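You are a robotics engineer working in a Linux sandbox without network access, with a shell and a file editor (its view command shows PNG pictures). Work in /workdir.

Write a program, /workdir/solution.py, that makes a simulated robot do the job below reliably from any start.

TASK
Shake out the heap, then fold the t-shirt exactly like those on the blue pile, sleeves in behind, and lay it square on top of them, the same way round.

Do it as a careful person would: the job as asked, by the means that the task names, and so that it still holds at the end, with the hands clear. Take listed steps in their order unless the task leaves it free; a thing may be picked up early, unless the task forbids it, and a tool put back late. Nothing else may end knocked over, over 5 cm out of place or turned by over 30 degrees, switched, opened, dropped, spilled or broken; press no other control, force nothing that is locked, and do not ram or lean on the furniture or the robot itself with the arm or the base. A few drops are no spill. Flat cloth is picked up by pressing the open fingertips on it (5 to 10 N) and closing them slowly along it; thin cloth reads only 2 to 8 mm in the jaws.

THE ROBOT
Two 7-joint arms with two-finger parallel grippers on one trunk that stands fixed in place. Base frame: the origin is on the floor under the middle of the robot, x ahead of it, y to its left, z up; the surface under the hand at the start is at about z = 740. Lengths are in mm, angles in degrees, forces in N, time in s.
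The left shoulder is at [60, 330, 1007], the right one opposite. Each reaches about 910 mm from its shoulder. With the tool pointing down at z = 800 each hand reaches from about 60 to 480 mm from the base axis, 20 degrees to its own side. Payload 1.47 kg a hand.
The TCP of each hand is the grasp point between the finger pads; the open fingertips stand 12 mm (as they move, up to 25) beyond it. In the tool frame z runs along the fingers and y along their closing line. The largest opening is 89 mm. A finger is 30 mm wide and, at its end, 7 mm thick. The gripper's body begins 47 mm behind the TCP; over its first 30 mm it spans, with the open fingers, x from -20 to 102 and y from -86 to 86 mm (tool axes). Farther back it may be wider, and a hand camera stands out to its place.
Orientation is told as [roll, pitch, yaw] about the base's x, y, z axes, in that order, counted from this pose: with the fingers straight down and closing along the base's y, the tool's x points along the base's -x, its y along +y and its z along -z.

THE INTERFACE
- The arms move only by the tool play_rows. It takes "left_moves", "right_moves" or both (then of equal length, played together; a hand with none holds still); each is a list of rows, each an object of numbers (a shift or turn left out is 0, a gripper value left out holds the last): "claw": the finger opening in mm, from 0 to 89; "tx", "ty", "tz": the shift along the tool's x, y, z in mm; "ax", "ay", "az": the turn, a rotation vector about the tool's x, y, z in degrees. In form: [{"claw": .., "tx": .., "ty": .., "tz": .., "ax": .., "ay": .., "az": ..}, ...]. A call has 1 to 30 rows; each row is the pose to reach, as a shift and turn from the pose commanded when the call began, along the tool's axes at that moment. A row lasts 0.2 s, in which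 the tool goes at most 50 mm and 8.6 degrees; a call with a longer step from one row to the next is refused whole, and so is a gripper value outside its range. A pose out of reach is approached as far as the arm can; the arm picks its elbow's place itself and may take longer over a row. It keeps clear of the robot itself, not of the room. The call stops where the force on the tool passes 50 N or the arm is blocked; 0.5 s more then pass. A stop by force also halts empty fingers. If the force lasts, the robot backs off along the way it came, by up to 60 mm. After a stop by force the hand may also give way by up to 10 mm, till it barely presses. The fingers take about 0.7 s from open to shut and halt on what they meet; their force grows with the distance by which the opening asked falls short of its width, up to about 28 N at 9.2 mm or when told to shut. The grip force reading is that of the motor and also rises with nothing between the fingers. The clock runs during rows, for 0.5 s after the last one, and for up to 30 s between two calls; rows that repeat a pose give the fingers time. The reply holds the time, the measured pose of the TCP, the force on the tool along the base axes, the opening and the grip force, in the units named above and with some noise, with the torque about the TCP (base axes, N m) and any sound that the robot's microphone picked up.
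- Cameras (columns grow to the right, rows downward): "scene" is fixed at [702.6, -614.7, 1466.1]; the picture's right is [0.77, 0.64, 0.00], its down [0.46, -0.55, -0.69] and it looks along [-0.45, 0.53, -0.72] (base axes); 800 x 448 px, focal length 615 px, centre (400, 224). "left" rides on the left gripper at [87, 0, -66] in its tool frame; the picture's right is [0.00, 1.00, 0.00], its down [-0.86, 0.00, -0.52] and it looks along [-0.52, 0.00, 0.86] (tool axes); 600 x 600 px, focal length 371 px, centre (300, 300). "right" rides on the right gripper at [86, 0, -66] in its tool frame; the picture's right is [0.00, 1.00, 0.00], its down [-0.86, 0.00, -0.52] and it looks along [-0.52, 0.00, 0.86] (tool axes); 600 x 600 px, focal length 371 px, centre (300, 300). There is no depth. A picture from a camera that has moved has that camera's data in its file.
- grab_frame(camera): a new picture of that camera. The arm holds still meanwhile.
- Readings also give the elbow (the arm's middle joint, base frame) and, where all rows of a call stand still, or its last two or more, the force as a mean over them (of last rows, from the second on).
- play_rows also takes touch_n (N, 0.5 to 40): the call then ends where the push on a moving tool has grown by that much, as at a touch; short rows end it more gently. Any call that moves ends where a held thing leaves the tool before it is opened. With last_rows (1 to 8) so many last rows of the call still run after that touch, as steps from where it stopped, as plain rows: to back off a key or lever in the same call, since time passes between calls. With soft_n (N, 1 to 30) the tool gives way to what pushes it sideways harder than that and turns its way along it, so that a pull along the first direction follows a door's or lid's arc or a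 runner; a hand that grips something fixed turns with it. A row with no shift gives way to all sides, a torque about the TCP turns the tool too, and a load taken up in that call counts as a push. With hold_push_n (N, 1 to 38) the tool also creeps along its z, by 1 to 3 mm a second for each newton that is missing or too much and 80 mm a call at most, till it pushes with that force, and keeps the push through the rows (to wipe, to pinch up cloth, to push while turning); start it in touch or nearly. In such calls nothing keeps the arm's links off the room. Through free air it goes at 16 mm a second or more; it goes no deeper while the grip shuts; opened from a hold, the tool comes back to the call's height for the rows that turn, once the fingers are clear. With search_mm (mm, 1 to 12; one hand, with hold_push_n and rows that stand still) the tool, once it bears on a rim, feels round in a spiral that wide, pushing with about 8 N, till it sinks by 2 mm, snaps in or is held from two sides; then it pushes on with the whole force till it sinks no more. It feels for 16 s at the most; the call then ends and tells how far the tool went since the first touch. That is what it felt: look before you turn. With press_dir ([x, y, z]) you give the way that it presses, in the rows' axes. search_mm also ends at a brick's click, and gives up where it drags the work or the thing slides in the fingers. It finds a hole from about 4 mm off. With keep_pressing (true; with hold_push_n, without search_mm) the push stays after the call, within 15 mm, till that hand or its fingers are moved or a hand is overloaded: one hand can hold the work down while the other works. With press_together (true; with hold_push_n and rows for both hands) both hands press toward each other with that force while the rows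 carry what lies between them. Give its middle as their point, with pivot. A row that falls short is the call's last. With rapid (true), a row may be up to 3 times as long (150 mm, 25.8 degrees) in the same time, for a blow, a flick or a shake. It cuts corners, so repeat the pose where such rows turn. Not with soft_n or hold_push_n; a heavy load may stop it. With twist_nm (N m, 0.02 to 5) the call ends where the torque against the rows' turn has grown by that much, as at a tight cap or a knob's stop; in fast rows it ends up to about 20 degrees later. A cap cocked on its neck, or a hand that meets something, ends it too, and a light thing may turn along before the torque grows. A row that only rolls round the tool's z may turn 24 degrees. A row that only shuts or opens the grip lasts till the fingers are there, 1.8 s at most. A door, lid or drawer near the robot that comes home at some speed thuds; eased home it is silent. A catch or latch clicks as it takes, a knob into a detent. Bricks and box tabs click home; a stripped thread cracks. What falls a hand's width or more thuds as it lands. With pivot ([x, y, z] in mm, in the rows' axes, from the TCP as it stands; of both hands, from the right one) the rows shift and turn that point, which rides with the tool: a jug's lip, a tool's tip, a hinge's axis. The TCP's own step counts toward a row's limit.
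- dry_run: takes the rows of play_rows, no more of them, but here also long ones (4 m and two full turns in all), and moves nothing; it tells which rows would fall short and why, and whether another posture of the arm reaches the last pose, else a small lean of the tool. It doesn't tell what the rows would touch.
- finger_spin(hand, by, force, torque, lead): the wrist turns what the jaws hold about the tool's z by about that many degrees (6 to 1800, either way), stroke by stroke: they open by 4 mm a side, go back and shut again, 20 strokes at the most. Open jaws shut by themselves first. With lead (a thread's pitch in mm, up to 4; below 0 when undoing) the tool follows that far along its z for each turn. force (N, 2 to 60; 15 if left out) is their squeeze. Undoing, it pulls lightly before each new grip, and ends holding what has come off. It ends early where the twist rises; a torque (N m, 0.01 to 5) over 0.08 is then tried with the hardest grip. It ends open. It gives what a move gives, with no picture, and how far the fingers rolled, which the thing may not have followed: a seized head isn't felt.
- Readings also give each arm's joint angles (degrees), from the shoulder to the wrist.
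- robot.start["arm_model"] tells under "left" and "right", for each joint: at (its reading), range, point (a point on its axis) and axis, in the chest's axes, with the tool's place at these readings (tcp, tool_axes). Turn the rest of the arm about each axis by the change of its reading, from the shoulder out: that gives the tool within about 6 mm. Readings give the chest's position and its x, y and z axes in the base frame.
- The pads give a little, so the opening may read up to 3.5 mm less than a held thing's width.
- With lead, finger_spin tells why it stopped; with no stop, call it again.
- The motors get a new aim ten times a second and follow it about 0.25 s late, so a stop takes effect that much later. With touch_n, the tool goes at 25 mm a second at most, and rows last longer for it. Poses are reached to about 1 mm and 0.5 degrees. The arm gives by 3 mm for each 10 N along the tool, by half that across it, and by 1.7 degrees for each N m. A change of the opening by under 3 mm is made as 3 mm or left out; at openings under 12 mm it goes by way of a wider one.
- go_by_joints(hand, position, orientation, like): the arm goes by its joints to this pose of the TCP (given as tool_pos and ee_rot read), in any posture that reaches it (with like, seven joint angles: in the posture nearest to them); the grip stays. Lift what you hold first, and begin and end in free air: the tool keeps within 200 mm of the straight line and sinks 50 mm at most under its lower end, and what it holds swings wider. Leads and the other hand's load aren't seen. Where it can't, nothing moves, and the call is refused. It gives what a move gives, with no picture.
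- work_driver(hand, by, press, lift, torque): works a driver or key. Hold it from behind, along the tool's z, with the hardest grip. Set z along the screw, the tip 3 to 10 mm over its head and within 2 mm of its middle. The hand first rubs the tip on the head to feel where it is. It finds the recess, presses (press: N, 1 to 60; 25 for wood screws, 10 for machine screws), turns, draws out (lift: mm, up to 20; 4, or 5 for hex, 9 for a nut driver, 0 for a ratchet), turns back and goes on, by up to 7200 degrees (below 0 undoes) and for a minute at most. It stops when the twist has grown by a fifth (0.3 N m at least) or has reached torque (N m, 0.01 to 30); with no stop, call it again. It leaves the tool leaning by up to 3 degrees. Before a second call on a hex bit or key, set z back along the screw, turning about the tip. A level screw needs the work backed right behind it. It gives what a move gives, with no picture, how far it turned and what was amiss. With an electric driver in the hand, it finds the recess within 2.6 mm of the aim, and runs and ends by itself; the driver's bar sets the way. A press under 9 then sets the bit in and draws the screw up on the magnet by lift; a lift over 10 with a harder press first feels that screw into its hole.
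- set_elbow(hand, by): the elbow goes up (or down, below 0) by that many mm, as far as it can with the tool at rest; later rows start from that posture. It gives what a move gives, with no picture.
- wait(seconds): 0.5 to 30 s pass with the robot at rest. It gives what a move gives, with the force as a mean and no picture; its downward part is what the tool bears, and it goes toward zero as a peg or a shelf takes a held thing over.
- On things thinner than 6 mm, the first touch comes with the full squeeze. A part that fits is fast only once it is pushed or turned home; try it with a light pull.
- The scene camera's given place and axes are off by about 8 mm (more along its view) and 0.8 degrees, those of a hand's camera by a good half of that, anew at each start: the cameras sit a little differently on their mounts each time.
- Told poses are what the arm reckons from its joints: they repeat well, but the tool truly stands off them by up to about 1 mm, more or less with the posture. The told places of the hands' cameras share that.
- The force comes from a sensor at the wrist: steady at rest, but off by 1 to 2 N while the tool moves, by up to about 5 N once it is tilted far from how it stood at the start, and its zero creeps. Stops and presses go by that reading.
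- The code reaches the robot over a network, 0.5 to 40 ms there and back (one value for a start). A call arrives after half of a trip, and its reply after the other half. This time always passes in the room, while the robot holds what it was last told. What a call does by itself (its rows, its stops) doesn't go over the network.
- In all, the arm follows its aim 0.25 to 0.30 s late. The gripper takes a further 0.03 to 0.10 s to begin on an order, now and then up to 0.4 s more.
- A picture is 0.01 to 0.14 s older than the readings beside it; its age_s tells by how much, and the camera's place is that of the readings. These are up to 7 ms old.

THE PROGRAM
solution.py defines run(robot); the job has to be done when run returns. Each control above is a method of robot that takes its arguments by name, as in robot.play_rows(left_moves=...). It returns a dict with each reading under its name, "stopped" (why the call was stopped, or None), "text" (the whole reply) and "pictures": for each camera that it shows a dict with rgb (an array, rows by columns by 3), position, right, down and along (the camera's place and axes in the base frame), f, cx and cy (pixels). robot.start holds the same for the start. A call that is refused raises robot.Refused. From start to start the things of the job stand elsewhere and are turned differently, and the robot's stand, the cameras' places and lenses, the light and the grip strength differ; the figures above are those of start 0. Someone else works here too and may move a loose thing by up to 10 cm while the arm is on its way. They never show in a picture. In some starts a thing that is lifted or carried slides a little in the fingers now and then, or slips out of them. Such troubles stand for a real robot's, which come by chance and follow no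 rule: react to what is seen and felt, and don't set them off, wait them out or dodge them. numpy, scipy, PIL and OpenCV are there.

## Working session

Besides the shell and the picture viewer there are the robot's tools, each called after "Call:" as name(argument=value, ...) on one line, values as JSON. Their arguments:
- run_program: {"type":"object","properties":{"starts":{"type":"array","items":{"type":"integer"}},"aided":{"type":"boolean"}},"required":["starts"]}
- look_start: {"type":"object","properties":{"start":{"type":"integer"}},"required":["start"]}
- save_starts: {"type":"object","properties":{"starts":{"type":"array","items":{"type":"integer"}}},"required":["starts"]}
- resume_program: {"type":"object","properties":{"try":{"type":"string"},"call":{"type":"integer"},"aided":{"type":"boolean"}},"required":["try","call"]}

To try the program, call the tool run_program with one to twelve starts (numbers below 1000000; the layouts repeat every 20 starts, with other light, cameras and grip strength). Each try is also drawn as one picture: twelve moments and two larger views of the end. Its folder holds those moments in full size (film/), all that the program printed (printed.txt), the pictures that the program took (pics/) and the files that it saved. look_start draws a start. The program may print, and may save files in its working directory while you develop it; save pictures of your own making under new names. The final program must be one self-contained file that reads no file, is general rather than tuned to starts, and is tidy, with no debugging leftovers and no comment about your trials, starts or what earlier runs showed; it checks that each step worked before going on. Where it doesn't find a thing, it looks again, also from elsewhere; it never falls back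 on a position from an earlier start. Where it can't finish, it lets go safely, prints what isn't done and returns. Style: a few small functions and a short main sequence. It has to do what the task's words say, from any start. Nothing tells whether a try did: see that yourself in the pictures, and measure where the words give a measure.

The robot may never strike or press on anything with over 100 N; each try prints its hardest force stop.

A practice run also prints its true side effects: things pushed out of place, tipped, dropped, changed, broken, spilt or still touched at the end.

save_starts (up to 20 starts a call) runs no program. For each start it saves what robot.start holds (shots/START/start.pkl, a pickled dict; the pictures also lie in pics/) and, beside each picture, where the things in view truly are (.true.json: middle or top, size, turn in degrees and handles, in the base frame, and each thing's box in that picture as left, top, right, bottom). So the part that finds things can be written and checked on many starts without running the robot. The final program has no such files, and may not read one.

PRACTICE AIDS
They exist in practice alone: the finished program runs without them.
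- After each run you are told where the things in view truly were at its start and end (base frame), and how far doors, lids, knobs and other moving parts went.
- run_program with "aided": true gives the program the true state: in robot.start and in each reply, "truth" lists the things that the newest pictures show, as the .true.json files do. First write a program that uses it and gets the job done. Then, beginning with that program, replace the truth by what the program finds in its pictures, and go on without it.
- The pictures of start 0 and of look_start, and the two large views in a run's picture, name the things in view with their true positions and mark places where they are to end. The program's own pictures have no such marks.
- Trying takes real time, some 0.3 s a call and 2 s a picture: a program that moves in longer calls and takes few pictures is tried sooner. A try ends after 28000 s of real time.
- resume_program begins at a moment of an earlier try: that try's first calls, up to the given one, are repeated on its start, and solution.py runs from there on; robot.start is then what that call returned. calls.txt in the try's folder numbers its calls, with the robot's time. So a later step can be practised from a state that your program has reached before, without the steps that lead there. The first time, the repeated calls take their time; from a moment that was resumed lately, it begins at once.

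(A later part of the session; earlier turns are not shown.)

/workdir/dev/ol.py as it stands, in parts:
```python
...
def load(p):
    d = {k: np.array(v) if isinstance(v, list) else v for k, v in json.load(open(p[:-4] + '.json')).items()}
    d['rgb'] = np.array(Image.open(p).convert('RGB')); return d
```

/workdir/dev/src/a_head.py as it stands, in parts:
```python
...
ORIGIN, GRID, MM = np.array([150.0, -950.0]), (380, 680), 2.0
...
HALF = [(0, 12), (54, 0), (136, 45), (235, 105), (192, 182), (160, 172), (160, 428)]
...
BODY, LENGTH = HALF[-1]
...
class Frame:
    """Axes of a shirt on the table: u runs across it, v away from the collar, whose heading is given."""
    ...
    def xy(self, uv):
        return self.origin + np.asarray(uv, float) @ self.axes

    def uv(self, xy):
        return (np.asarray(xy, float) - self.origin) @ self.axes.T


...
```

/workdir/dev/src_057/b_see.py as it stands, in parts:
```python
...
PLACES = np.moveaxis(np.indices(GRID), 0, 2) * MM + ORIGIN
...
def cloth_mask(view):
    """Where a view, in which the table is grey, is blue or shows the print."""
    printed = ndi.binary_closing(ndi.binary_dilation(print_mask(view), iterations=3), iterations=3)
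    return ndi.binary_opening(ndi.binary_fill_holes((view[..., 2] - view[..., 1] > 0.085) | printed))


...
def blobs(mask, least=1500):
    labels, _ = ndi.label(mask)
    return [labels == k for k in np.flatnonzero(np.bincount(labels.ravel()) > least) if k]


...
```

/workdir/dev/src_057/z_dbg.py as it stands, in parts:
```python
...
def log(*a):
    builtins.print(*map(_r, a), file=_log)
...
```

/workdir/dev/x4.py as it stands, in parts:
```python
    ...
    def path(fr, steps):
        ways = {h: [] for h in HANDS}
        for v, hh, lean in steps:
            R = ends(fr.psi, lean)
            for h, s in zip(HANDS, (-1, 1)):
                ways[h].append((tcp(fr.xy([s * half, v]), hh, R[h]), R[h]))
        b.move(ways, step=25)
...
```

View /tmp/m1.png

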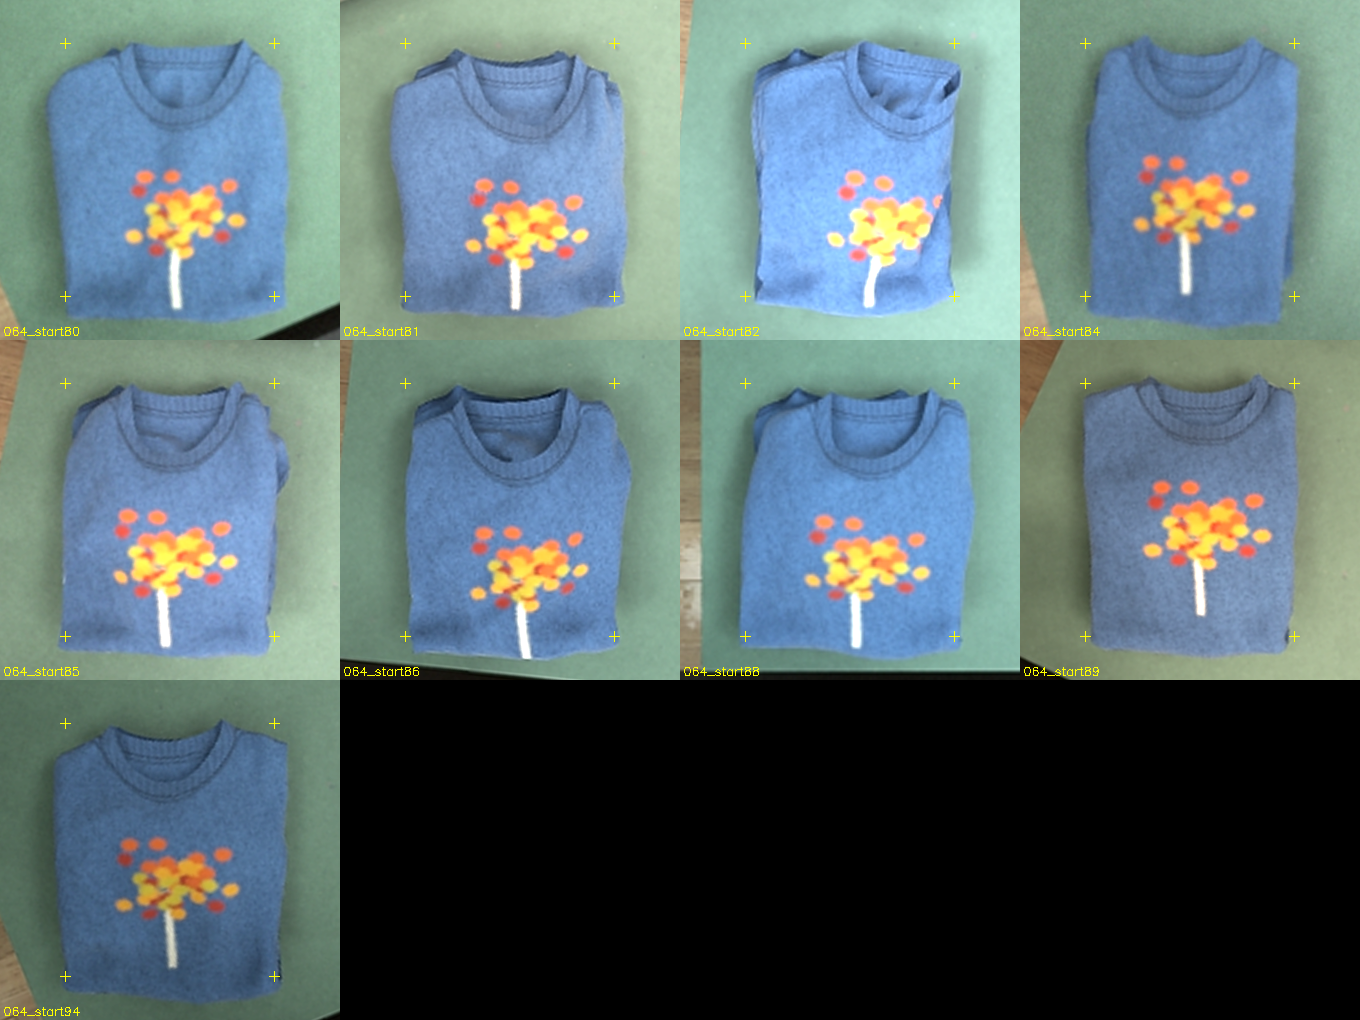

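View /tmp/m.png

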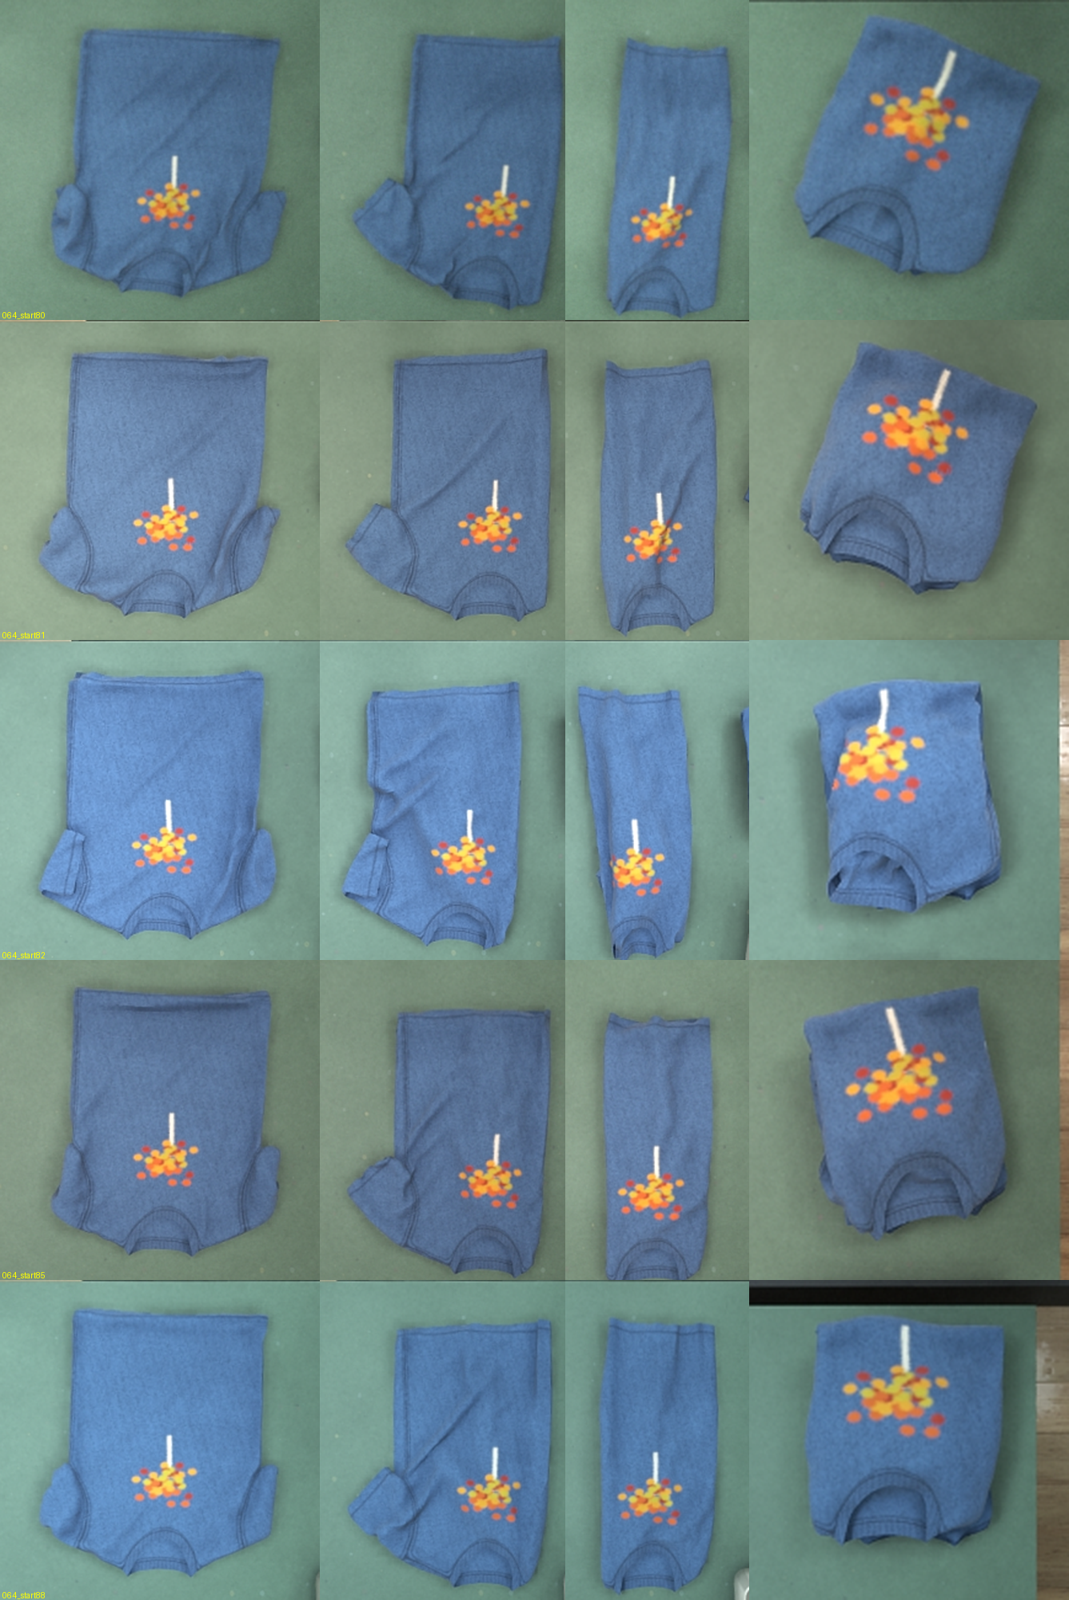

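```bash
cd /workdir/runs; grep -B9 MISHAP 064_start83/log.txt | cut -c1-210 | head -70; grep -B7 MISHAP 064_start93/log.txt | cut -c1-210 | head -50
```

```text
#75 [1052s 174] hold_push_n press_dir claw[26, 0]  | l [534, -276, 2] F[-1.5, 0.6, 7.3] w5.9 g4 j[41, 68, 18, 52, -6, 45, -35]
#76 [1074s 177] touch_n stopped in row 2 (right hand): touch; the commanded pose now l | r [562, -549, 1] F[0.0, -0.1, 1.0] w40.2 g0 j[-4, 33, -20, 109, 17, 41, 49]
#77 [1094s 179] hold_push_n press_dir claw[26, 0]  | r [563, -549, 1] F[-0.8, -0.2, 6.2] w3.5 g28 j[-4, 33, -21, 109, 17, 40, 49]
#78 [1124s 183]   | l [441, -306, 487] F[-1.4, 2.7, -0.5] w2.8 g28 j[49, 26, 17, 58, -11, 52, -25] | r [442, -567, 484] F[0.1, 0.2, -0.4] w3.5 g28 j[-6, 8, -31, 60, 4, 113, 55]
#79 [1135s 184] rapid  | l [441, -305, 488] F[-1.9, 2.8, -0.7] w2.8 g28 j[48, 25, 18, 59, -12, 51, -25] | r [442, -567, 485] F[0.0, 0.4, -0.2] w3.5 g28 j[-6, 8, -31, 59, 5, 113, 55]
#80 [1148s 186] touch_n stopped in row 1 (left hand): touch; the commanded pose now li | l [440, -285, 488] F[-1.6, 0.9, -0.6] w2.8 g28 j[45, 20, 18, 66, -9, 48, -27] | r [442, -587, 484] F[0.0, 2.3, -0.2] w3.5
SPAN 293.78 5.73
#81 [1153s 187]   | l [444, -295, 489] F[-1.4, 2.8, -0.7] w2.8 g28 j[48, 26, 18, 56, -11, 56, -26] | r [442, -577, 490] F[0.1, 0.4, -0.5] w3.5 g27 j[-7, 8, -31, 60, 4, 112, 54]
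#82 [1165s 189] rapid  | l [443, -295, 490] F[-1.5, 2.6, -0.9] w2.8 g28 j[48, 26, 19, 56, -12, 56, -26] | r [441, -578, 491] F[0.1, 0.5, -0.5] w3.5 g28 j[-7, 8, -31, 59, 4, 112, 54]
MISHAP a place is out of the left hand's reach
--
#135 [1895s 321] hold_push_n press_dir claw[26, 0]  | l [515, -276, 1] F[-2.5, 1.5, 7.1] w6.3 g4 j[43, 67, 16, 52, -3, 48, -41]
#136 [1912s 324] touch_n stopped in row 2 (right hand): touch; the commanded pose now l | r [514, -557, 1] F[0.3, 0.2, 1.3] w39.5 g0 j[4, 29, -31, 119, 24, 38, 47]
#137 [1933s 326] hold_push_n press_dir claw[26, 0]  | r [513, -558, 1] F[-1.9, 0.2, 7.8] w3.1 g26 j[4, 30, -31, 119, 24, 38, 47]
#138 [1957s 329]   | l [442, -304, 487] F[-1.0, 3.1, -1.5] w3.5 g28 j[51, 25, 13, 59, -9, 51, -26] | r [441, -570, 485] F[0.2, 0.3, -0.9] w3.1 g26 j[4, 9, -44, 60, 7, 114, 53]
#139 [1971s 332] rapid  | l [442, -305, 489] F[-1.0, 3.1, -0.8] w3.5 g28 j[50, 25, 14, 58, -10, 52, -26] | r [440, -570, 486] F[0.2, 0.2, -0.4] w3.1 g26 j[3, 9, -44, 60, 7, 114, 53]
#140 [1979s 333] touch_n stopped in row 1 (left hand): touch; the commanded pose now li | l [443, -286, 491] F[-1.4, 1.5, -1.1] w3.5 g28 j[48, 21, 15, 65, -8, 49, -28] | r [440, -587, 486] F[0.0, 2.1, -0.3] w3.
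SPAN 293.55 -0.33
#141 [1986s 335]   | l [441, -295, 489] F[-1.1, 3.0, -0.9] w3.5 g28 j[50, 25, 15, 56, -9, 55, -27] | r [442, -577, 490] F[0.1, 0.4, -0.3] w3.1 g26 j[3, 9, -44, 59, 7, 112, 52]
#142 [1999s 337] rapid  | l [441, -295, 489] F[-1.2, 3.1, -0.8] w3.5 g27 j[50, 25, 16, 56, -10, 55, -26] | r [442, -578, 489] F[0.1, 0.2, -0.5] w3.1 g27 j[3, 9, -44, 60, 7, 112, 52]
MISHAP a place is out of the left hand's reach
--
#185 [2382s 441] touch_n stopped in row 2 (right hand): touch; the commanded pose now l | r [461, -344, 0] F[-0.2, 0.2, 1.7] w50.0 g0 j[-13, 11, 10, 143, -4, 26, 36]
#186 [2441s 448] hold_push_n press_dir claw[36, 22, 0]  | r [461, -345, 2] F[-1.1, 0.0, 6.6] w3.8 g10 j[-13, 10, 10, 144, -4, 26, 37]
#187 [2446s 449]  claw0  | l [249, -197, 4] F[0.4, 0.8, 1.8] w3.5 g28 j[50, 35, 22, 107, -20, 41, 47] | r [461, -345, 2] F[-1.1, -0.1, 6.7] w3.8 g10 j[-13, 10, 10, 144, -4, 26, 37]
#188 [2470s 453]   | l [443, -315, 488] F[-1.1, 3.2, -1.0] w3.5 g28 j[40, 28, 32, 59, -22, 50, -20] | r [445, -558, 486] F[-0.4, 0.4, -0.2] w3.5 g10 j[-28, 7, -3, 59, 0, 114, 59]
#189 [2478s 455] rapid  | l [442, -315, 489] F[-1.4, 3.7, -0.5] w3.5 g27 j[40, 28, 32, 58, -22, 50, -21] | r [445, -558, 487] F[-0.3, 0.5, 0.2] w3.5 g10 j[-27, 7, -4, 59, 0, 114, 59]
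#190 [2488s 457] touch_n stopped in row 1 (left hand): touch; the commanded pose now li | l [442, -290, 488] F[-1.4, 1.2, -0.5] w3.5 g28 j[35, 21, 33, 68, -18, 46, -22] | r [444, -584, 486] F[-0.2, 2.4, 0.0] w3
SPAN 286.86 54.68
#191 [2492s 458]   | l [443, -299, 491] F[-1.6, 3.6, 0.0] w3.5 g28 j[39, 26, 32, 59, -20, 53, -22] | r [443, -573, 490] F[-0.5, 0.2, -0.1] w3.5 g10 j[-28, 6, -5, 60, 1, 111, 57]
#192 [2502s 459] rapid  | l [442, -298, 491] F[-1.3, 3.0, -0.8] w3.5 g28 j[39, 26, 32, 59, -20, 52, -22] | r [443, -574, 490] F[-0.1, 0.1, -0.4] w3.5 g10 j[-27, 6, -6, 60, 1, 111, 57]
MISHAP a place is out of the left hand's reach
#90 [1300s 215]  claw0  | l [644, -160, 3] F[0.3, 0.4, 3.1] w4.0 g4 j[37, 66, 0, 52, 19, 48, -54] | r [691, -416, 2] F[-2.3, -0.3, 7.6] w7.2 g4 j[-3, 46, -6, 84, 6, 50, 69]
#91 [1323s 219]   | l [520, -229, 488] F[0.3, 0.3, 0.1] w4.0 g3 j[57, 22, -8, 61, 4, 53, -40] | r [520, -477, 484] F[-0.2, 0.1, -0.2] w3.2 g21 j[-6, 8, -14, 62, 3, 106, 71]
#92 [1335s 221] rapid  | l [520, -229, 488] F[0.6, 0.1, -0.3] w4.0 g3 j[58, 22, -10, 61, 4, 53, -41] | r [520, -477, 484] F[-0.2, -0.1, -0.4] w3.2 g21 j[-6, 7, -14, 62, 2, 105, 71]
#93 [1348s 223] touch_n stopped in row 1 (right hand): touch; the commanded pose now l | l [520, -209, 488] F[0.5, -1.3, 0.1] w4.0 g3 j[57, 18, -9, 67, 5, 51, -42] | r [520, -498, 484] F[-0.4, 1.9, -0.4] w3.2 g
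SPAN 281.1 10.29
#94 [1354s 224]   | l [521, -217, 489] F[0.5, 0.4, -0.1] w4.0 g3 j[57, 22, -9, 60, 4, 57, -41] | r [520, -487, 490] F[-0.2, 0.1, -0.4] w3.2 g21 j[-14, 9, -6, 59, 1, 107, 70]
#95 [1365s 225] rapid  | l [520, -217, 490] F[0.6, 0.0, 0.2] w4.0 g3 j[56, 22, -7, 60, 3, 56, -40] | r [520, -487, 490] F[-0.6, 0.3, -0.4] w3.2 g20 j[-14, 9, -6, 59, 1, 106, 70]
MISHAP a place is out of the left hand's reach
--
#160 [2296s 405]  claw0  | l [610, -168, 3] F[0.1, 0.6, 3.9] w4.3 g5 j[41, 64, -1, 54, 13, 52, -47] | r [656, -439, 2] F[-1.4, -0.1, 7.6] w3.6 g21 j[6, 42, -20, 93, 18, 48, 59]
#161 [2315s 408]   | l [519, -221, 487] F[0.2, 0.3, 0.4] w4.0 g4 j[55, 22, -6, 60, 2, 56, -40] | r [519, -481, 485] F[-0.2, -0.1, 0.2] w3.6 g21 j[7, 8, -30, 61, 5, 106, 69]
#162 [2326s 411] rapid  | l [519, -221, 487] F[0.3, 0.5, 0.1] w4.0 g4 j[53, 22, -4, 60, 1, 56, -40] | r [520, -481, 485] F[-0.4, -0.3, -0.2] w3.6 g21 j[6, 8, -30, 61, 5, 106, 69]
#163 [2335s 413] touch_n stopped in row 1 (right hand): touch; the commanded pose now l | l [519, -201, 488] F[0.5, -1.6, 0.0] w4.0 g4 j[52, 17, -3, 66, 2, 54, -41] | r [520, -502, 484] F[-0.5, 1.9, -0.2] w3.6 
SPAN 293.7 9.55
#164 [2340s 414]   | l [521, -211, 489] F[0.7, 0.3, 0.3] w4.0 g4 j[52, 23, -3, 56, 1, 61, -40] | r [520, -493, 490] F[-0.3, 0.2, -0.3] w3.6 g21 j[4, 11, -30, 57, 6, 108, 66]
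#165 [2348s 415] rapid  | l [521, -210, 490] F[0.1, 0.3, 0.7] w4.0 g3 j[51, 23, -1, 56, 0, 61, -40] | r [520, -494, 491] F[-0.5, -0.2, -0.2] w3.6 g20 j[4, 11, -30, 57, 6, 108, 66]
MISHAP a place is out of the left hand's reach
--
#228 [3054s 575] hold_push_n press_dir claw[26, 0]  | r [663, -423, 2] F[-1.7, -0.2, 7.9] w4.0 g21 j[7, 43, -20, 92, 18, 48, 63]
#229 [3074s 579]   | l [520, -226, 487] F[0.6, 0.4, -0.1] w2.9 g21 j[67, 24, -24, 58, 14, 57, -45] | r [518, -476, 484] F[-0.3, -0.3, -0.3] w4.0 g21 j[8, 7, -30, 62, 4, 105, 69]
#230 [3081s 581] rapid  | l [520, -226, 486] F[0.7, 0.4, -0.3] w2.9 g21 j[67, 25, -25, 58, 14, 57, -45] | r [519, -477, 484] F[-0.3, -0.1, -0.3] w4.0 g20 j[7, 7, -29, 62, 4, 105, 69]
#231 [3087s 583] touch_n stopped in row 1 (right hand): touch; the commanded pose now l | l [520, -205, 486] F[0.6, -1.5, 0.1] w2.9 g21 j[68, 20, -25, 65, 13, 55, -46] | r [519, -498, 484] F[-0.3, 1.9, 0.0] w4.
SPAN 284.98 6.86
#232 [3093s 584]   | l [519, -215, 491] F[0.7, 0.6, 0.0] w2.9 g21 j[67, 23, -25, 59, 12, 58, -45] | r [520, -489, 490] F[-0.3, -0.1, -0.4] w4.0 g21 j[5, 10, -30, 58, 6, 107, 67]
#233 [3101s 586] rapid  | l [520, -215, 492] F[0.5, 0.5, -0.2] w2.9 g21 j[65, 23, -21, 59, 11, 58, -44] | r [519, -489, 491] F[-0.3, 0.0, -0.3] w4.0 g21 j[4, 10, -30, 58, 6, 107, 68]
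MISHAP a place is out of the left hand's reach
```

```bash
cd /workdir/runs; grep -H "^open" 064_*/log.txt | cut -c1-200; awk '/^side -1/{p=1} /^box/{p=0} p' 064_start82/log.txt | cut -c1-250; grep -hE "^lean|SNAP" 064_*/log.txt
```

```text
064_start80/log.txt:open 6.35 [184.18, 182.36] [425.86, 430.12, 424.39] 1440 [-4.96, 152.41] neck [17.0, 3.0]
064_start81/log.txt:open 5.72 [198.34, 171.09] [424.04, 422.26, 422.17] 1432 [-7.52, 149.11] neck [14.0, 5.0]
064_start82/log.txt:open 5.35 [198.8, 161.36] [384.43, 392.36, 400.14] 1461 [-4.43, 151.08] neck [4.0, 14.0]
064_start82/log.txt:open 4.57 [198.17, 174.18] [384.52, 390.37, 397.86] 1462 [-4.97, 152.15] neck [3.0, 13.0]
064_start82/log.txt:open 4.45 [199.65, 185.99] [379.3, 386.56, 399.81] 1464 [-4.09, 152.83] neck [4.0, 14.0]
064_start82/log.txt:open 4.91 [193.62, 187.86] [436.66, 423.65, 426.62] 1442 [-7.78, 149.41] neck [4.0, 11.0]
064_start84/log.txt:open 10.08 [224.27, 201.41] [434.64, 433.0, 436.85] 1484 [1.91, 150.61] neck [-11.0, 11.0]
064_start85/log.txt:open 4.79 [184.31, 181.26] [430.56, 422.79, 428.74] 1438 [-0.8, 156.22] neck [9.0, 5.0]
064_start86/log.txt:open 5.53 [193.19, 187.03] [434.6, 427.16, 433.85] 1395 [3.28, 156.07] neck [-6.0, 10.0]
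064_start88/log.txt:open 10.02 [200.46, 177.54] [423.18, 421.6, 430.01] 1466 [-3.15, 152.64] neck [7.0, 8.0]
064_start89/log.txt:open 4.49 [190.01, 222.01] [438.64, 437.51, 434.31] 1416 [0.59, 145.37] neck [4.0, 10.0]
064_start94/log.txt:open 21.3 [197.31, 117.67] [390.49, 403.33, 429.79] 1402 [4.51, 133.71] neck [90.0, 12.0]
064_start94/log.txt:open 22.27 [198.48, 119.0] [390.98, 404.21, 435.05] 1421 [3.43, 132.78] neck [90.0, 12.0]
064_start94/log.txt:open 21.7 [190.17, 126.36] [397.95, 401.13, 425.16] 1431 [-4.72, 132.82] neck [78.0, 10.0]
064_start94/log.txt:open 3.78 [188.52, 195.42] [428.24, 424.84, 427.29] 1457 [-2.21, 145.22] neck [3.0, 11.0]
side -1 [674.23, -302.96] -0.67 5.6 [-6.14, 150.25] [[160, 170], [184, 192], [175, 165], [154, 156], [158, 155], [159, 155], [160, 154]] neck [7.0, 12.0]
#250 [2794s 582] joints  | r [646, -227, 221] F[0.6, 0.0, -0.9] w88.4 g0 j[-14, 12, 26, 107, -14, 44, 21]
#251 [2796s 584] joints  | l [300, -101, 219] F[-1.0, 0.0, -0.7] w88.8 g0 j[41, 4, 21, 109, -2, 67, 62]
#252 [2797s 585]  claw32  | r [644, -226, 80] F[0.3, -0.4, -0.4] w31.8 g0 j[-9, 23, 19, 116, -25, 24, 30]
#253 [2798s 587]  claw32  | l [260, -213, 79] F[-0.9, 0.6, -0.2] w31.4 g0 j[55, 30, 17, 99, -11, 53, 76]
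#254 [2799s 588]   | l [260, -214, 41] F[-0.5, 0.1, 0.2] w31.4 g0 j[55, 33, 16, 101, -12, 48, 76] | r [645, -227, 40] F[0.5, -0.2, -0.7] w31.8 g0 j[-6, 28, 16, 115, -29, 20, 34]
#255 [2806s 591] touch_n stopped in row 2 (left hand): touch; the commanded pose now li | l [260, -214, 4] F[-0.6, 0.1, 1.7] w31.8 g0 j[56, 37, 15, 101, -13, 44, 77]
#256 [2815s 593] hold_push_n press_dir claw[18, 0]  | l [260, -216, 3] F[-1.2, 0.6, 6.4] w2.2 g28 j[56, 37, 15, 101, -13, 43, 77]
#257 [2828s 595] touch_n stopped in row 2 (right hand): touch; the commanded pose now l | r [646, -227, 3] F[0.3, -0.4, 0.7] w31.8 g0 j[-3, 33, 12, 115, -32, 16, 37]
#258 [2839s 597] hold_push_n press_dir claw[18, 0]  | r [647, -227, 2] F[-1.0, -1.7, 7.9] w3.3 g28 j[-2, 33, 11, 115, -33, 15, 37]
#259 [2849s 599]   | l [260, -219, 49] F[-0.5, 0.3, 0.1] w2.2 g28 j[56, 33, 16, 99, -12, 50, 76] | r [643, -233, 44] F[0.3, -0.4, -1.1] w3.3 g28 j[-6, 27, 16, 116, -28, 20, 32]
#260 [2858s 601] touch_n stopped in row 1 (left hand): touch; the commanded pose now li | l [253, -218, 48] F[0.9, 0.0, 0.2] w2.2 g28 j[57, 33, 16, 100, -12, 49, 77] | r [665, -233, 44] F[-1.0, -0.3, -0.8] w3.3 g28 j[-6, 30, 16, 111, -27, 22, 31]
#261 [2873s 605]   | l [253, -118, 18] F[0.8, 0.0, 0.1] w2.2 g28 j[51, 21, 16, 124, -10, 36, 73] | r [667, -132, 18] F[-1.3, 0.0, -0.7] w3.3 g28 j[8, 37, 11, 103, -33, 24, 45]
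#262 [2877s 606]  claw22  | l [253, -118, 17] F[-0.6, 0.4, 0.3] w22.6 g0 j[51, 21, 16, 125, -10, 36, 74] | r [667, -131, 18] F[0.5, -0.1, -0.9] w22.6 g0 j[8, 37, 11, 103, -33, 24, 45]
#263 [2879s 608]   | l [254, -103, 90] F[-0.5, 0.3, 0.2] w22.6 g0 j[48, 10, 18, 125, -4, 46, 68] | r [666, -116, 90] F[0.5, -0.3, -1.2] w22.6 g0 j[6, 30, 16, 102, -27, 33, 40]
#264 [2880s 610]  claw89  | l [378, 269, 341] F[-0.6, 0.3, 0.3] w88.8 g0 j[32, -39, -14, 129, -10, 79, 6]
#265 [2882s 614]  claw89  | r [401, -206, 566] F[0.6, -0.3, -0.7] w88.8 g0 j[-2, -19, 17, 78, 1, 101, 16]
#266 look [[[271.0, -175.0, 742.0], [273.0, -326.0, 751.0], [607.0, -340.0, 751.0], [573.0, -215.0, 754.0]], [677.0, -198.0, 742.0], 0.67, 774.0]
fit [684.64, -149.67] 5.65 [4.27, 9.47, 13.65, 15.53, 24.66]
side 1 [684.64, -149.67] 5.65 13.65 [19.53, 146.9] [[50, 159], [62, 224], [70, 197], [78, 163], [86, 165], [92, 160], [93, 155]] neck [47.0, 12.0]
#267 [2885s 617] joints  | r [661, -226, 220] F[0.5, -0.1, -0.8] w88.8 g0 j[-18, 15, 31, 103, -14, 44, 13]
#268 [2888s 620] joints  | l [300, -99, 221] F[-0.9, 0.1, 0.4] w88.8 g0 j[46, 4, 15, 110, -1, 67, 67]
#269 [2889s 621]  claw32  | r [662, -226, 79] F[0.5, 0.0, -1.1] w31.8 g0 j[-12, 26, 23, 112, -26, 25, 23]
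#270 [2892s 624]  claw32  | l [286, -275, 80] F[-0.4, 0.3, 0.4] w31.4 g0 j[59, 42, 15, 78, -12, 62, 82]
#271 [2893s 625]   | l [285, -273, 39] F[-1.1, 0.7, -0.4] w31.4 g0 j[59, 45, 15, 81, -12, 56, 82] | r [661, -227, 39] F[0.9, -0.2, -0.6] w31.8 g0 j[-10, 31, 20, 112, -28, 21, 25]
#272 [2899s 627] touch_n stopped in row 2 (left hand): touch; the commanded pose now li | l [286, -275, 3] F[-0.7, 0.5, 2.0] w31.4 g0 j[60, 49, 14, 80, -13, 53, 82]
#273 [2911s 629] hold_push_n press_dir claw[18, 0]  | l [286, -276, 3] F[-1.3, 1.5, 7.6] w2.2 g28 j[60, 49, 14, 80, -13, 52, 82]
#274 [2925s 632] touch_n stopped in row 2 (right hand): touch; the commanded pose now l | r [661, -226, 3] F[0.5, -0.2, 0.1] w31.8 g0 j[-7, 35, 16, 112, -31, 16, 27]
#275 [2934s 633] hold_push_n press_dir claw[18, 0]  | r [663, -227, 2] F[0.4, -1.1, 5.9] w1.9 g27 j[-6, 36, 15, 111, -32, 16, 28]
#276 [2946s 635]   | l [284, -259, 48] F[-1.0, 0.3, 0.4] w2.2 g28 j[58, 42, 15, 85, -12, 55, 81] | r [658, -211, 44] F[0.4, 0.0, -1.1] w1.9 g26 j[-7, 30, 18, 112, -28, 21, 26]
#277 [2955s 637] touch_n  | l [272, -260, 48] F[-0.2, 0.4, 0.4] w2.2 g28 j[59, 41, 15, 86, -12, 55, 82] | r [691, -208, 43] F[-0.2, -0.2, -0.8] w1.9 g26 j[-6, 35, 18, 104, -27, 25, 25]
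#278 [2973s 641]   | l [273, -270, 18] F[-0.2, 0.4, 0.2] w2.2 g28 j[60, 46, 14, 83, -12, 53, 83] | r [692, -217, 19] F[0.1, -0.3, -0.6] w1.9 g27 j[-5, 38, 16, 104, -28, 22, 24]
#279 [2977s 642]  claw22  | l [273, -270, 18] F[-0.8, 0.4, 0.4] w22.6 g0 j[60, 46, 14, 83, -12, 53, 83] | r [692, -217, 19] F[0.5, -0.2, -0.7] w21.8 g0 j[-5, 38, 16, 104, -28, 22, 24]
#280 [2981s 644]   | l [275, -284, 90] F[-0.8, 0.2, 0.3] w22.6 g0 j[61, 43, 14, 75, -11, 63, 82] | r [692, -234, 89] F[0.5, -0.7, -1.1] w21.8 g0 j[-12, 30, 23, 104, -24, 30, 19]
#281 [2984s 648]  claw89  | l [301, 521, 338] F[-0.4, 0.7, 0.4] w88.8 g0 j[23, -56, -34, 129, -32, 91, 26]
#282 [2986s 652]  claw89  | r [407, -93, 564] F[0.5, -0.4, -1.1] w88.8 g0 j[-8, -8, 42, 66, -6, 103, 32]
#283 look [[[292.0, -188.0, 742.0], [274.0, -230.0, 744.0], [583.0, -229.0, 754.0], [591.0, -195.0, 773.0]], [701.0, -202.0, 750.0], 0.45, 785.0]
pile? [480.61, -173.63] 186.55 [160.65, 432.51] 0.85
pile? [399.56, 77.95] 6.34 [178.02, 220.42] 0.89
#284 [2988s 654]  claw89  | l [380, 267, 341] F[-0.9, 0.5, 0.2] w88.8 g0 j[49, -42, -25, 128, -18, 81, 14]
#285 [2989s 655]  claw89  | r [399, -192, 565] F[1.0, -0.1, -0.9] w88.8 g0 j[-13, -20, 25, 77, 5, 102, 14]
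#286 look [[[292.0, -188.0, 742.0], [274.0, -230.0, 744.0], [583.0, -229.0, 754.0], [591.0, -195.0, 773.0]], [701.0, -202.0, 750.0], 0.45, 785.0]
lean 14 3.36 {'left': -59.37, 'right': 58.14}
SNAP half 63.33 [[-35.0, 17.0, -171.0], [43.0, 26.0, -160.0], [4.0, 4.0, -128.0], [-2.0, 7.0, -147.0]]
lean 22 3.74 {'left': -61.0, 'right': 61.0}
SNAP half 66.34 [[-29.0, 1.0, -181.0], [61.0, 41.0, -162.0], [36.0, 13.0, -139.0], [17.0, 7.0, -119.0]]
lean 22 6.85 {'left': -50, 'right': 50}
SNAP half 54.41 [[-12.0, 33.0, -160.0], [6.0, 62.0, -163.0], [32.0, -9.0, -128.0], [-6.0, -16.0, -145.0]]
lean 10 8.0 {'left': -50, 'right': 51.05}
SNAP half 55.06 [[-44.0, 8.0, -175.0], [33.0, 34.0, -162.0], [35.0, 24.0, -151.0], [-3.0, 9.0, -149.0]]
lean 22 8.0 {'left': -56.0, 'right': 54.0}
SNAP half 60.37 [[-21.0, 43.0, -176.0], [25.0, 18.0, -165.0], [27.0, 4.0, -143.0], [26.0, 8.0, -124.0]]
lean 22 7.48 {'left': -54.74, 'right': 54.99}
SNAP half 59.49 [[-12.0, 16.0, -181.0], [21.0, 35.0, -171.0], [20.0, 1.0, -149.0], [20.0, -6.0, -116.0]]
lean 6 8.0 {'left': -63.0, 'right': 61.0}
SNAP half 66.06 [[-27.0, 20.0, -178.0], [17.0, 11.0, -164.0], [57.0, 18.0, -144.0], [-26.0, 19.0, -142.0]]
lean 22 5.16 {'left': -53.19, 'right': 52.99}
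SNAP half 58.37 [[-23.0, 11.0, -159.0], [39.0, 26.0, -168.0], [37.0, 8.0, -155.0], [14.0, 9.0, -148.0]]
lean 10 8.0 {'left': -58.0, 'right': 60.0}
SNAP half 64.14 [[-52.0, 16.0, -176.0], [45.0, 19.0, -157.0], [38.0, 13.0, -167.0], [-3.0, 9.0, -132.0]]
```

```bash
cd /workdir/runs; for d in 064_* 054_start67 054_start68 054_start78 055_start60 05[0-3]_*; do python3 - $d <<'E'
import sys,re
L=open(sys.argv[1]+'/log.txt').read().splitlines(); out=[]; tag=None
for i,l in enumerate(L):
    if l.startswith('STATE'): tag=l.split()[1]; out.append(' '+tag+':' if tag in 'HhNT' else '')
    if l.startswith('side'): tag='F'; out.append(' F[n%s]:'%re.findall(r'neck \[(-?\d+)',l)[0] if 'neck [' in l else ' F:')
    if l.startswith('box'): tag='B'; out.append(' B[n%s]:'%re.findall(r'neck \[(-?\d+)',l)[0])
    if 'hold_push' in l and tag and tag in 'HhNTFB': out.append(re.search(r' w([\d.]+)',l)[1]+',')
print(sys.argv[1],''.join(out))
E
done
```

```text
064_start80  H:6.1,6.4, T:4.3,3.2, H:3.5,2.9, N:2.3,3.2, F[n17]:3.2,4.1, F[n13]:2.3,3.2, B[n15]:6.7,6.1,
064_start81  H:4.8,4.4, T:4.8,6.4, H:4.8,2.9, N:3.6,6.0, F[n14]:2.9,3.2, F[n5]:2.9,3.6, B[n12]:7.2,7.2,
064_start82  T:4.1,5.2, H:7.0,4.4, N:4.8,6.7, N:6.7,7.0, N:6.7,5.9, H:3.3,3.3, N:5.2,5.2, F[n7]:2.2,3.3, F[n47]:2.2,1.9, B[n49]:5.9,7.0,
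064_start83  H:5.9,3.5, H:6.3,3.1,
064_start84  H:5.2,7.2, N:6.0,2.5, F[n-11]:3.2,3.2, F[n-7]:3.5,2.5, B[n1]:6.5,8.5,
064_start85  H:3.2,4.0, T:3.6,5.2, H:5.2,3.2, N:5.6,6.0, F[n5]:2.4,2.8, F[n6]:2.8,6.8, B[n15]:4.0,7.2,
064_start86  h:7.2,3.6, T:3.2,2.9, H:4.0,2.5, N:6.8,4.3, F[n-4]:2.5,3.2, F[n-10]:3.2,3.2, B[n12]:4.7,7.2,
064_start88  H:3.2,6.1, T:5.8,3.2, H:4.5,3.8, N:6.1,6.1, F[n4]:2.6,3.2, F[n7]:3.5,3.2, B[n23]:5.1,6.7,
064_start89  h:4.5,3.5, N:6.4,3.2, F[n5]:2.9,3.2, F[n1]:2.6,3.5, B[n12]:6.7,6.4,
064_start91  H:4.7,3.6, T:5.8,4.3,
064_start93  h:4.3,7.2, H:4.3,3.6, H:2.9,4.0,
064_start94  T:2.8,6.4, H:6.0,4.4, N:3.9,3.7, N:5.3,7.1, N:4.8,4.4, H:3.7,4.4, N:5.3,4.8, F[n3]:3.7,3.2, F[n-11]:2.8,2.3, B[n-2]:6.4,6.0,
054_start67  H:3.2,6.0, H:4.8,5.2, F[n-10]:3.2,4.0, F[n-15]:3.6,3.6, B[n-8]:7.6,5.6,
054_start68  H:7.3,5.7, T:4.4,4.7, H:2.3,3.6, F[n52]:2.3,2.9, F[n75]:2.3,2.3, B[n56]:6.0,6.5,
054_start78  H:3.1,3.1, H:3.1,6.6, H:5.1,5.5, F[n3]:2.3,3.1, F[n10]:3.5,4.3, B[n6]:8.2,5.9,
055_start60  T:4.0,6.7, H:4.8,3.1, N:3.1,3.6, F[n3]:3.6,3.1, F[n-10]:2.7,3.1, B[n4]:5.7,6.1,
050_start37  F: H:8.4,5.2, F[n-3]:3.1,3.6, F[n-6]:3.6,3.6, B[n-3]:7.6,6.1,
051_start37  F[n0]:2.7,3.1, F[n-0]:2.3,3.1, B[n5]:7.6,6.1,
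052_start37  F[n-5]:3.1,3.6, F[n-7]:3.6,2.7, B[n4]:7.6,6.3,
053_start37  F[n-3]:2.7,3.1, F[n-8]:2.7,3.6, B[n-8]:6.1,5.7,
```

```bash
cd /workdir; cat dev/looks.py dev/crop.py; python3 dev/crop.py 6 0.8 150,800,-650,-50 $(python3 dev/looks.py 064_start82 3 11) $(python3 dev/looks.py 064_start94 3 11)
```

```text
#!/usr/bin/env python3
"""usage: looks.py run_start first count [cols scale] -> montage of the looks of the shake-out"""
import sys,re,subprocess
d='runs/'+sys.argv[1]; L=open(d+'/log.txt').read().splitlines()
k=next(i for i,l in enumerate(L) if l.startswith('room'))
fs=[f"{d}/plan_{int(l.split()[0][1:]):03d}.png" for l in L[k:] if re.match(r'#\d+ look',l)]
a,n=int(sys.argv[2]),int(sys.argv[3])
print(' '.join(fs[a:a+n]))
import sys
from PIL import Image, ImageDraw
n=int(sys.argv[1]); sc=float(sys.argv[2]); x0,x1,y0,y1=map(float,sys.argv[3].split(',')); fs=sys.argv[4:]
box=tuple(int(v) for v in ((y0+950)/2,(x0-150)/2,(y1+950)/2,(x1-150)/2))
w,h=int((box[2]-box[0])*sc),int((box[3]-box[1])*sc)
M=Image.new('RGB',(w*n,h*((len(fs)+n-1)//n)))
for k,f in enumerate(fs):
    i=Image.open(f).convert('RGB').crop(box).resize((w,h),Image.LANCZOS)
    ImageDraw.Draw(i).text((3,h-12),f.replace('runs/','').replace('.png','').replace('start','s').replace('plan_',''),fill=(255,255,0))
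    M.paste(i,((k%n)*w,(k//n)*h))
M.save('/tmp/m.png')
```

View /tmp/m.png

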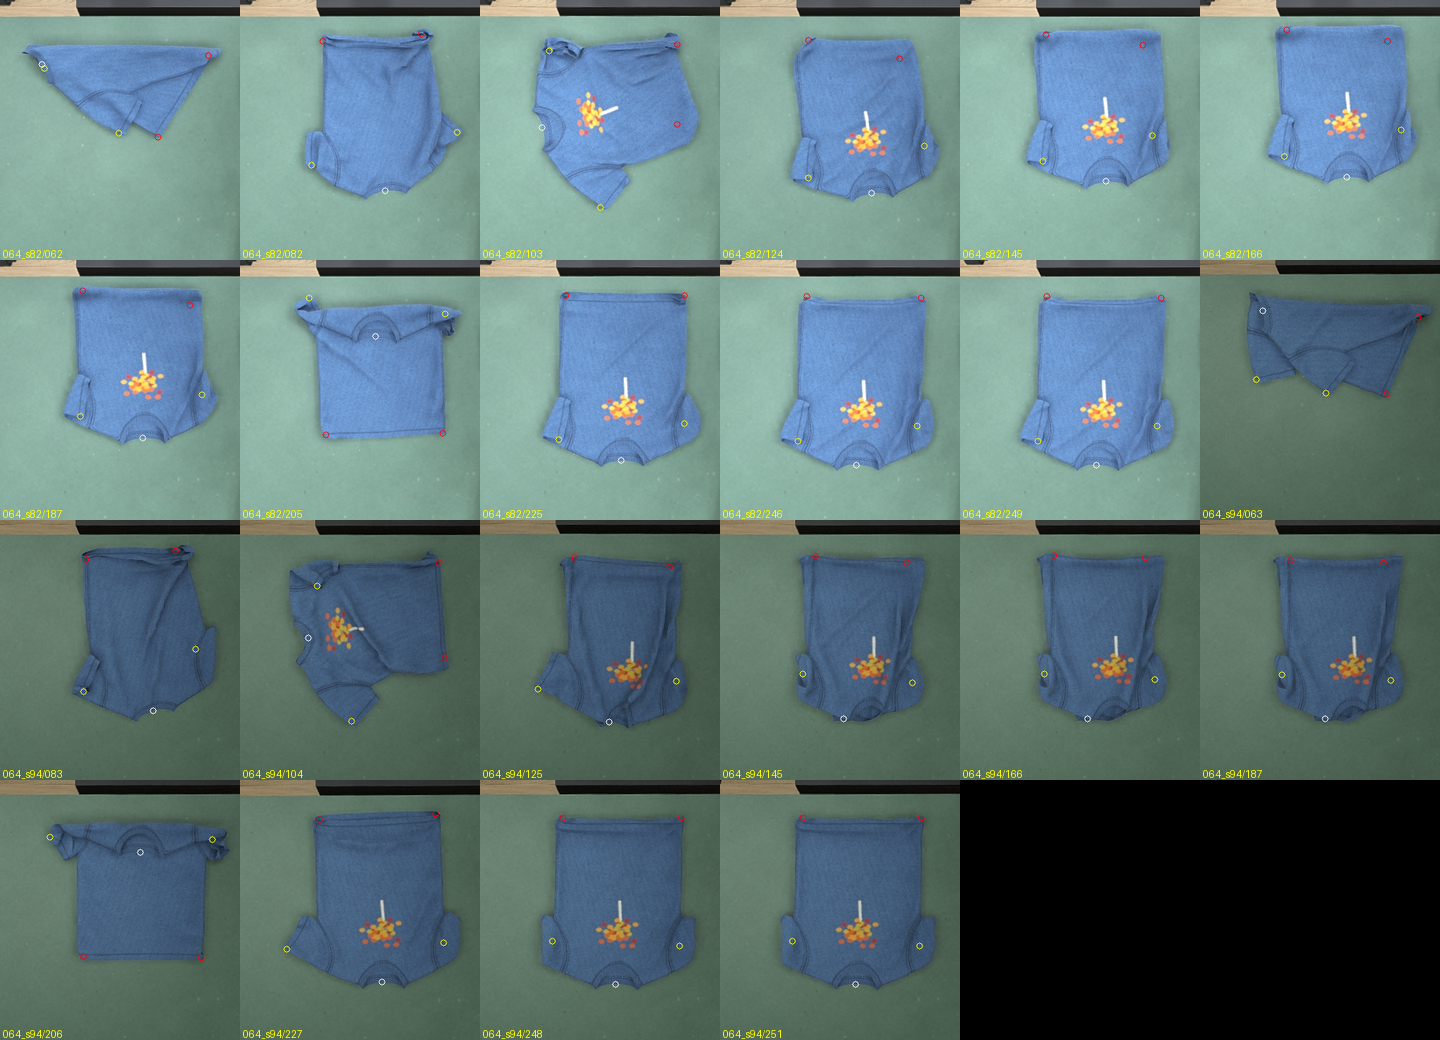

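```bash
cd /workdir; cat dev/ol.py; cat > /tmp/t7.py <<'E'
import sys,re,glob; sys.path.insert(0,'/workdir/dev')
import numpy as np, cv2, pickle
exec(open('/workdir/dev/src/a_head.py').read()+open('/workdir/dev/src/b_see.py').read()); log=lambda *a:0
D=[]
for d in sorted(glob.glob('/workdir/runs/04[5-9]_*')+glob.glob('/workdir/runs/05[0-5]_*')+glob.glob('/workdir/runs/064_*')):
    try: L=open(d+'/log.txt').read().splitlines()
    except: continue
    for l in L:
        m=re.match(r'#(\d+) look',l)
        if m: last=int(m[1])
        if l.startswith(('side','box')) and 'neck [' in l:
            n=[float(x) for x in re.findall(r"-?\d+\.?\d*",l)]
            kind='B' if l[0]=='b' else 'L' if n[0]<0 else 'R'
            if kind!='B': n=n[1:]
            rgb=cv2.imread(f'{d}/raw_{last:03d}.png')[...,::-1].astype('f4')+1
            rgb=cv2.GaussianBlur(rgb,(0,0),.5); t=rgb.sum(2,keepdims=True); v=rgb/np.where(t>45,t,np.nan)
            v=v/np.nanmedian(v[60:280],axis=(0,1)) if int(d.split('/')[-1][:3])<55 else v
            if int(d.split('/')[-1][:3])<55: v=v/v.sum(2,keepdims=True)
            else:
                v=v/np.nanmedian(v[60:280],axis=(0,1)); v=v/v.sum(2,keepdims=True)
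            f=Frame(n[:2],n[2]); c=((f.xy([0,200])-ORIGIN)/2).astype(int)
            B=[b for b in blobs(cloth_mask(v)) if b[c[0],c[1]]]
            if B: D.append((d.split('/')[-1],kind,f.uv(PLACES[B[0]]),float(re.findall(r'neck \[(-?[\d.]+)',l)[0])))
pickle.dump(D,open('/tmp/neck.pkl','wb')); print(len(D))
E
python3 /tmp/t7.py; cat > /tmp/t8.py <<'E'
import pickle,numpy as np
exec(open('/workdir/dev/src/a_head.py').read()+open('/workdir/dev/src/b_see.py').read())
D=pickle.load(open('/tmp/neck.pkl','rb'))
def neck_a(U):
    u=np.arange(-110,111,3.0); top=np.array([U[abs(U[:,0]-x)<2,1].min(initial=LENGTH) for x in u])
    def misfit(mid):
        near=abs(u-mid)<68
        d=np.minimum(top[near],45)-np.interp(abs(u[near]-mid),*np.transpose(HALF[:3]))
        d=d-np.polyval(np.polyfit(u[near],d,1),u[near])
        return np.abs(d).mean()
    return min(range(-40,41,2),key=misfit)
def neck_b(U):
    # the two tips of the collar
    a=U[np.argmin(U[:,1]+0.1*U[:,0])]; b=U[np.argmin(U[:,1]-0.1*U[:,0])]
    return (a[0]+b[0])/2
def neck_c(U):
    first=U[U[:,1].argmin()]
    rest=U[(abs(U[:,0]-first[0])>75)]
    return (first[0]+rest[rest[:,1].argmin(),0])/2
def neck_d(U):
    top=lambda u: U[abs(U[:,0]-u)<5,1].min(initial=LENGTH)
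    return min(range(-40,41,2),key=lambda m: top(m-52)+top(m+52))
for n,k,U,t in D: print(n,k,t,*[round(f(U)-t) for f in (neck_a,neck_b,neck_c,neck_d)])
for f in (neck_a,neck_b,neck_c,neck_d):
    e=np.array([f(U)-t for n,k,U,t in D]); print(f.__name__,np.median(e),np.percentile(abs(e),[50,80,90,100]))
E
python3 /tmp/t8.py
```

```text
"""offline library: the source parts with a silent log"""
import glob, json, re, numpy as np
from PIL import Image
def log(*a): pass
for f in sorted(glob.glob('/workdir/dev/src/[a-y]_*.py')): exec(open(f).read())
def load(p):
    d = {k: np.array(v) if isinstance(v, list) else v for k, v in json.load(open(p[:-4] + '.json')).items()}
    d['rgb'] = np.array(Image.open(p).convert('RGB')); return d
82
045_start37 L -0.0 0 6 7 6
045_start37 R -2.0 2 -12 1 0
045_start37 B 4.0 2 -4 -2 -2
046_start49 L -12.0 6 16 14 6
046_start49 R -10.0 -12 4 8 8
046_start49 B 4.0 -20 48 1 -6
046_start50 L 5.0 -1 -1 1 -1
046_start50 R 2.0 -2 -2 -1 -2
046_start50 B 9.0 -5 -4 -2 -3
046_start54 L -16.0 4 4 4 2
046_start54 R -9.0 1 2 1 -3
046_start54 B -13.0 1 1 -1 -3
046_start55 L -12.0 2 0 0 -4
046_start55 R -8.0 6 4 2 0
046_start55 B -16.0 4 0 1 -4
046_start56 L -4.0 2 1 3 2
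046_start56 R -5.0 -1 -1 2 -1
046_start56 B 0.0 -2 -3 -3 -4
046_start57 L -10.0 4 5 3 2
046_start57 R -8.0 4 5 10 10
046_start57 B 8.0 -4 -2 -3 -4
046_start59 L 1.0 -3 -4 -2 -5
046_start59 R -1.0 -5 -6 -3 -3
046_start59 B 5.0 -11 -7 -6 -9
047_start37 B 10.0 -2 -2 -3 -4
047_start37 B 21.0 -1 0 2 -3
048_start37 B 14.0 -2 -2 -4 -6
048_start37 B 17.0 -1 0 1 -3
049_start37 B 14.0 -2 -2 -4 -6
050_start37 L -3.0 -3 1 1 -1
050_start37 R -6.0 -4 0 2 -2
050_start37 B -3.0 -3 -1 0 -1
051_start37 L 0.0 0 5 3 2
051_start37 R -0.0 0 -8 1 0
051_start37 B 5.0 7 1 4 -3
052_start37 L -5.0 -1 0 1 1
052_start37 R -7.0 1 2 3 1
052_start37 B 4.0 0 1 1 0
053_start37 L -3.0 -1 1 3 3
053_start37 R -8.0 0 -2 0 -4
053_start37 B -8.0 -2 -1 -1 -4
054_start62 L 0.0 0 1 -1 -4
054_start62 R -8.0 0 0 -3 -2
054_start67 L -10.0 4 0 2 -2
054_start67 R -15.0 9 7 7 7
054_start67 B -8.0 -8 5 5 4
054_start68 L 52.0 -92 -44 -75 -32
054_start68 R 75.0 -59 -69 -65 -63
054_start68 B 56.0 -66 -10 -38 -48
054_start78 L 3.0 -1 -3 -2 -5
054_start78 R 10.0 -2 -2 0 0
054_start78 B 6.0 0 -2 0 -4
055_start60 L 3.0 -3 -4 -1 -5
055_start60 R -10.0 -2 -2 0 -2
055_start60 B 4.0 -2 -2 0 -2
064_start80 L 17.0 -1 -3 0 -1
064_start80 R 13.0 -5 -1 -6 -5
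064_start80 B 15.0 -1 0 1 -1
064_start81 L 14.0 -4 -4 -4 -4
064_start81 R 5.0 -7 -6 -3 -5
064_start81 B 12.0 -6 -6 -6 -6
064_start82 L 7.0 -3 -3 -3 -5
064_start82 R 47.0 -7 -46 0 -7
064_start82 B 49.0 -89 -20 -32 -37
064_start84 L -11.0 -1 -3 -3 -5
064_start84 R -7.0 -1 -2 1 1
064_start84 B 1.0 -3 0 0 -5
064_start85 L 5.0 -5 -5 -2 -3
064_start85 R 6.0 -6 -3 -2 -2
064_start85 B 15.0 -5 -3 -1 -7
064_start86 L -4.0 -2 -3 -2 -4
064_start86 R -10.0 -6 -5 -3 -4
064_start86 B 12.0 -8 44 -5 -6
064_start88 L 4.0 -2 -3 0 -2
064_start88 R 7.0 -5 -2 -1 -1
064_start88 B 23.0 -3 -4 -4 -7
064_start89 L 5.0 1 1 3 -1
064_start89 R 1.0 3 3 5 5
064_start89 B 12.0 -2 -1 0 0
064_start94 L 3.0 -1 -2 -2 -5
064_start94 R -11.0 -1 0 1 -3
064_start94 B -2.0 -2 -2 0 -6
neck_a -2.0 [ 2.  6.  8. 92.]
neck_b -1.5408316909482256 [ 2.49695416  5.44724158  9.52062737 69.04518914]
neck_c -0.05604307155110533 [ 1.9344546   4.          6.49634789 75.46168774]
neck_d -3.0 [ 4.  6.  7. 63.]
```

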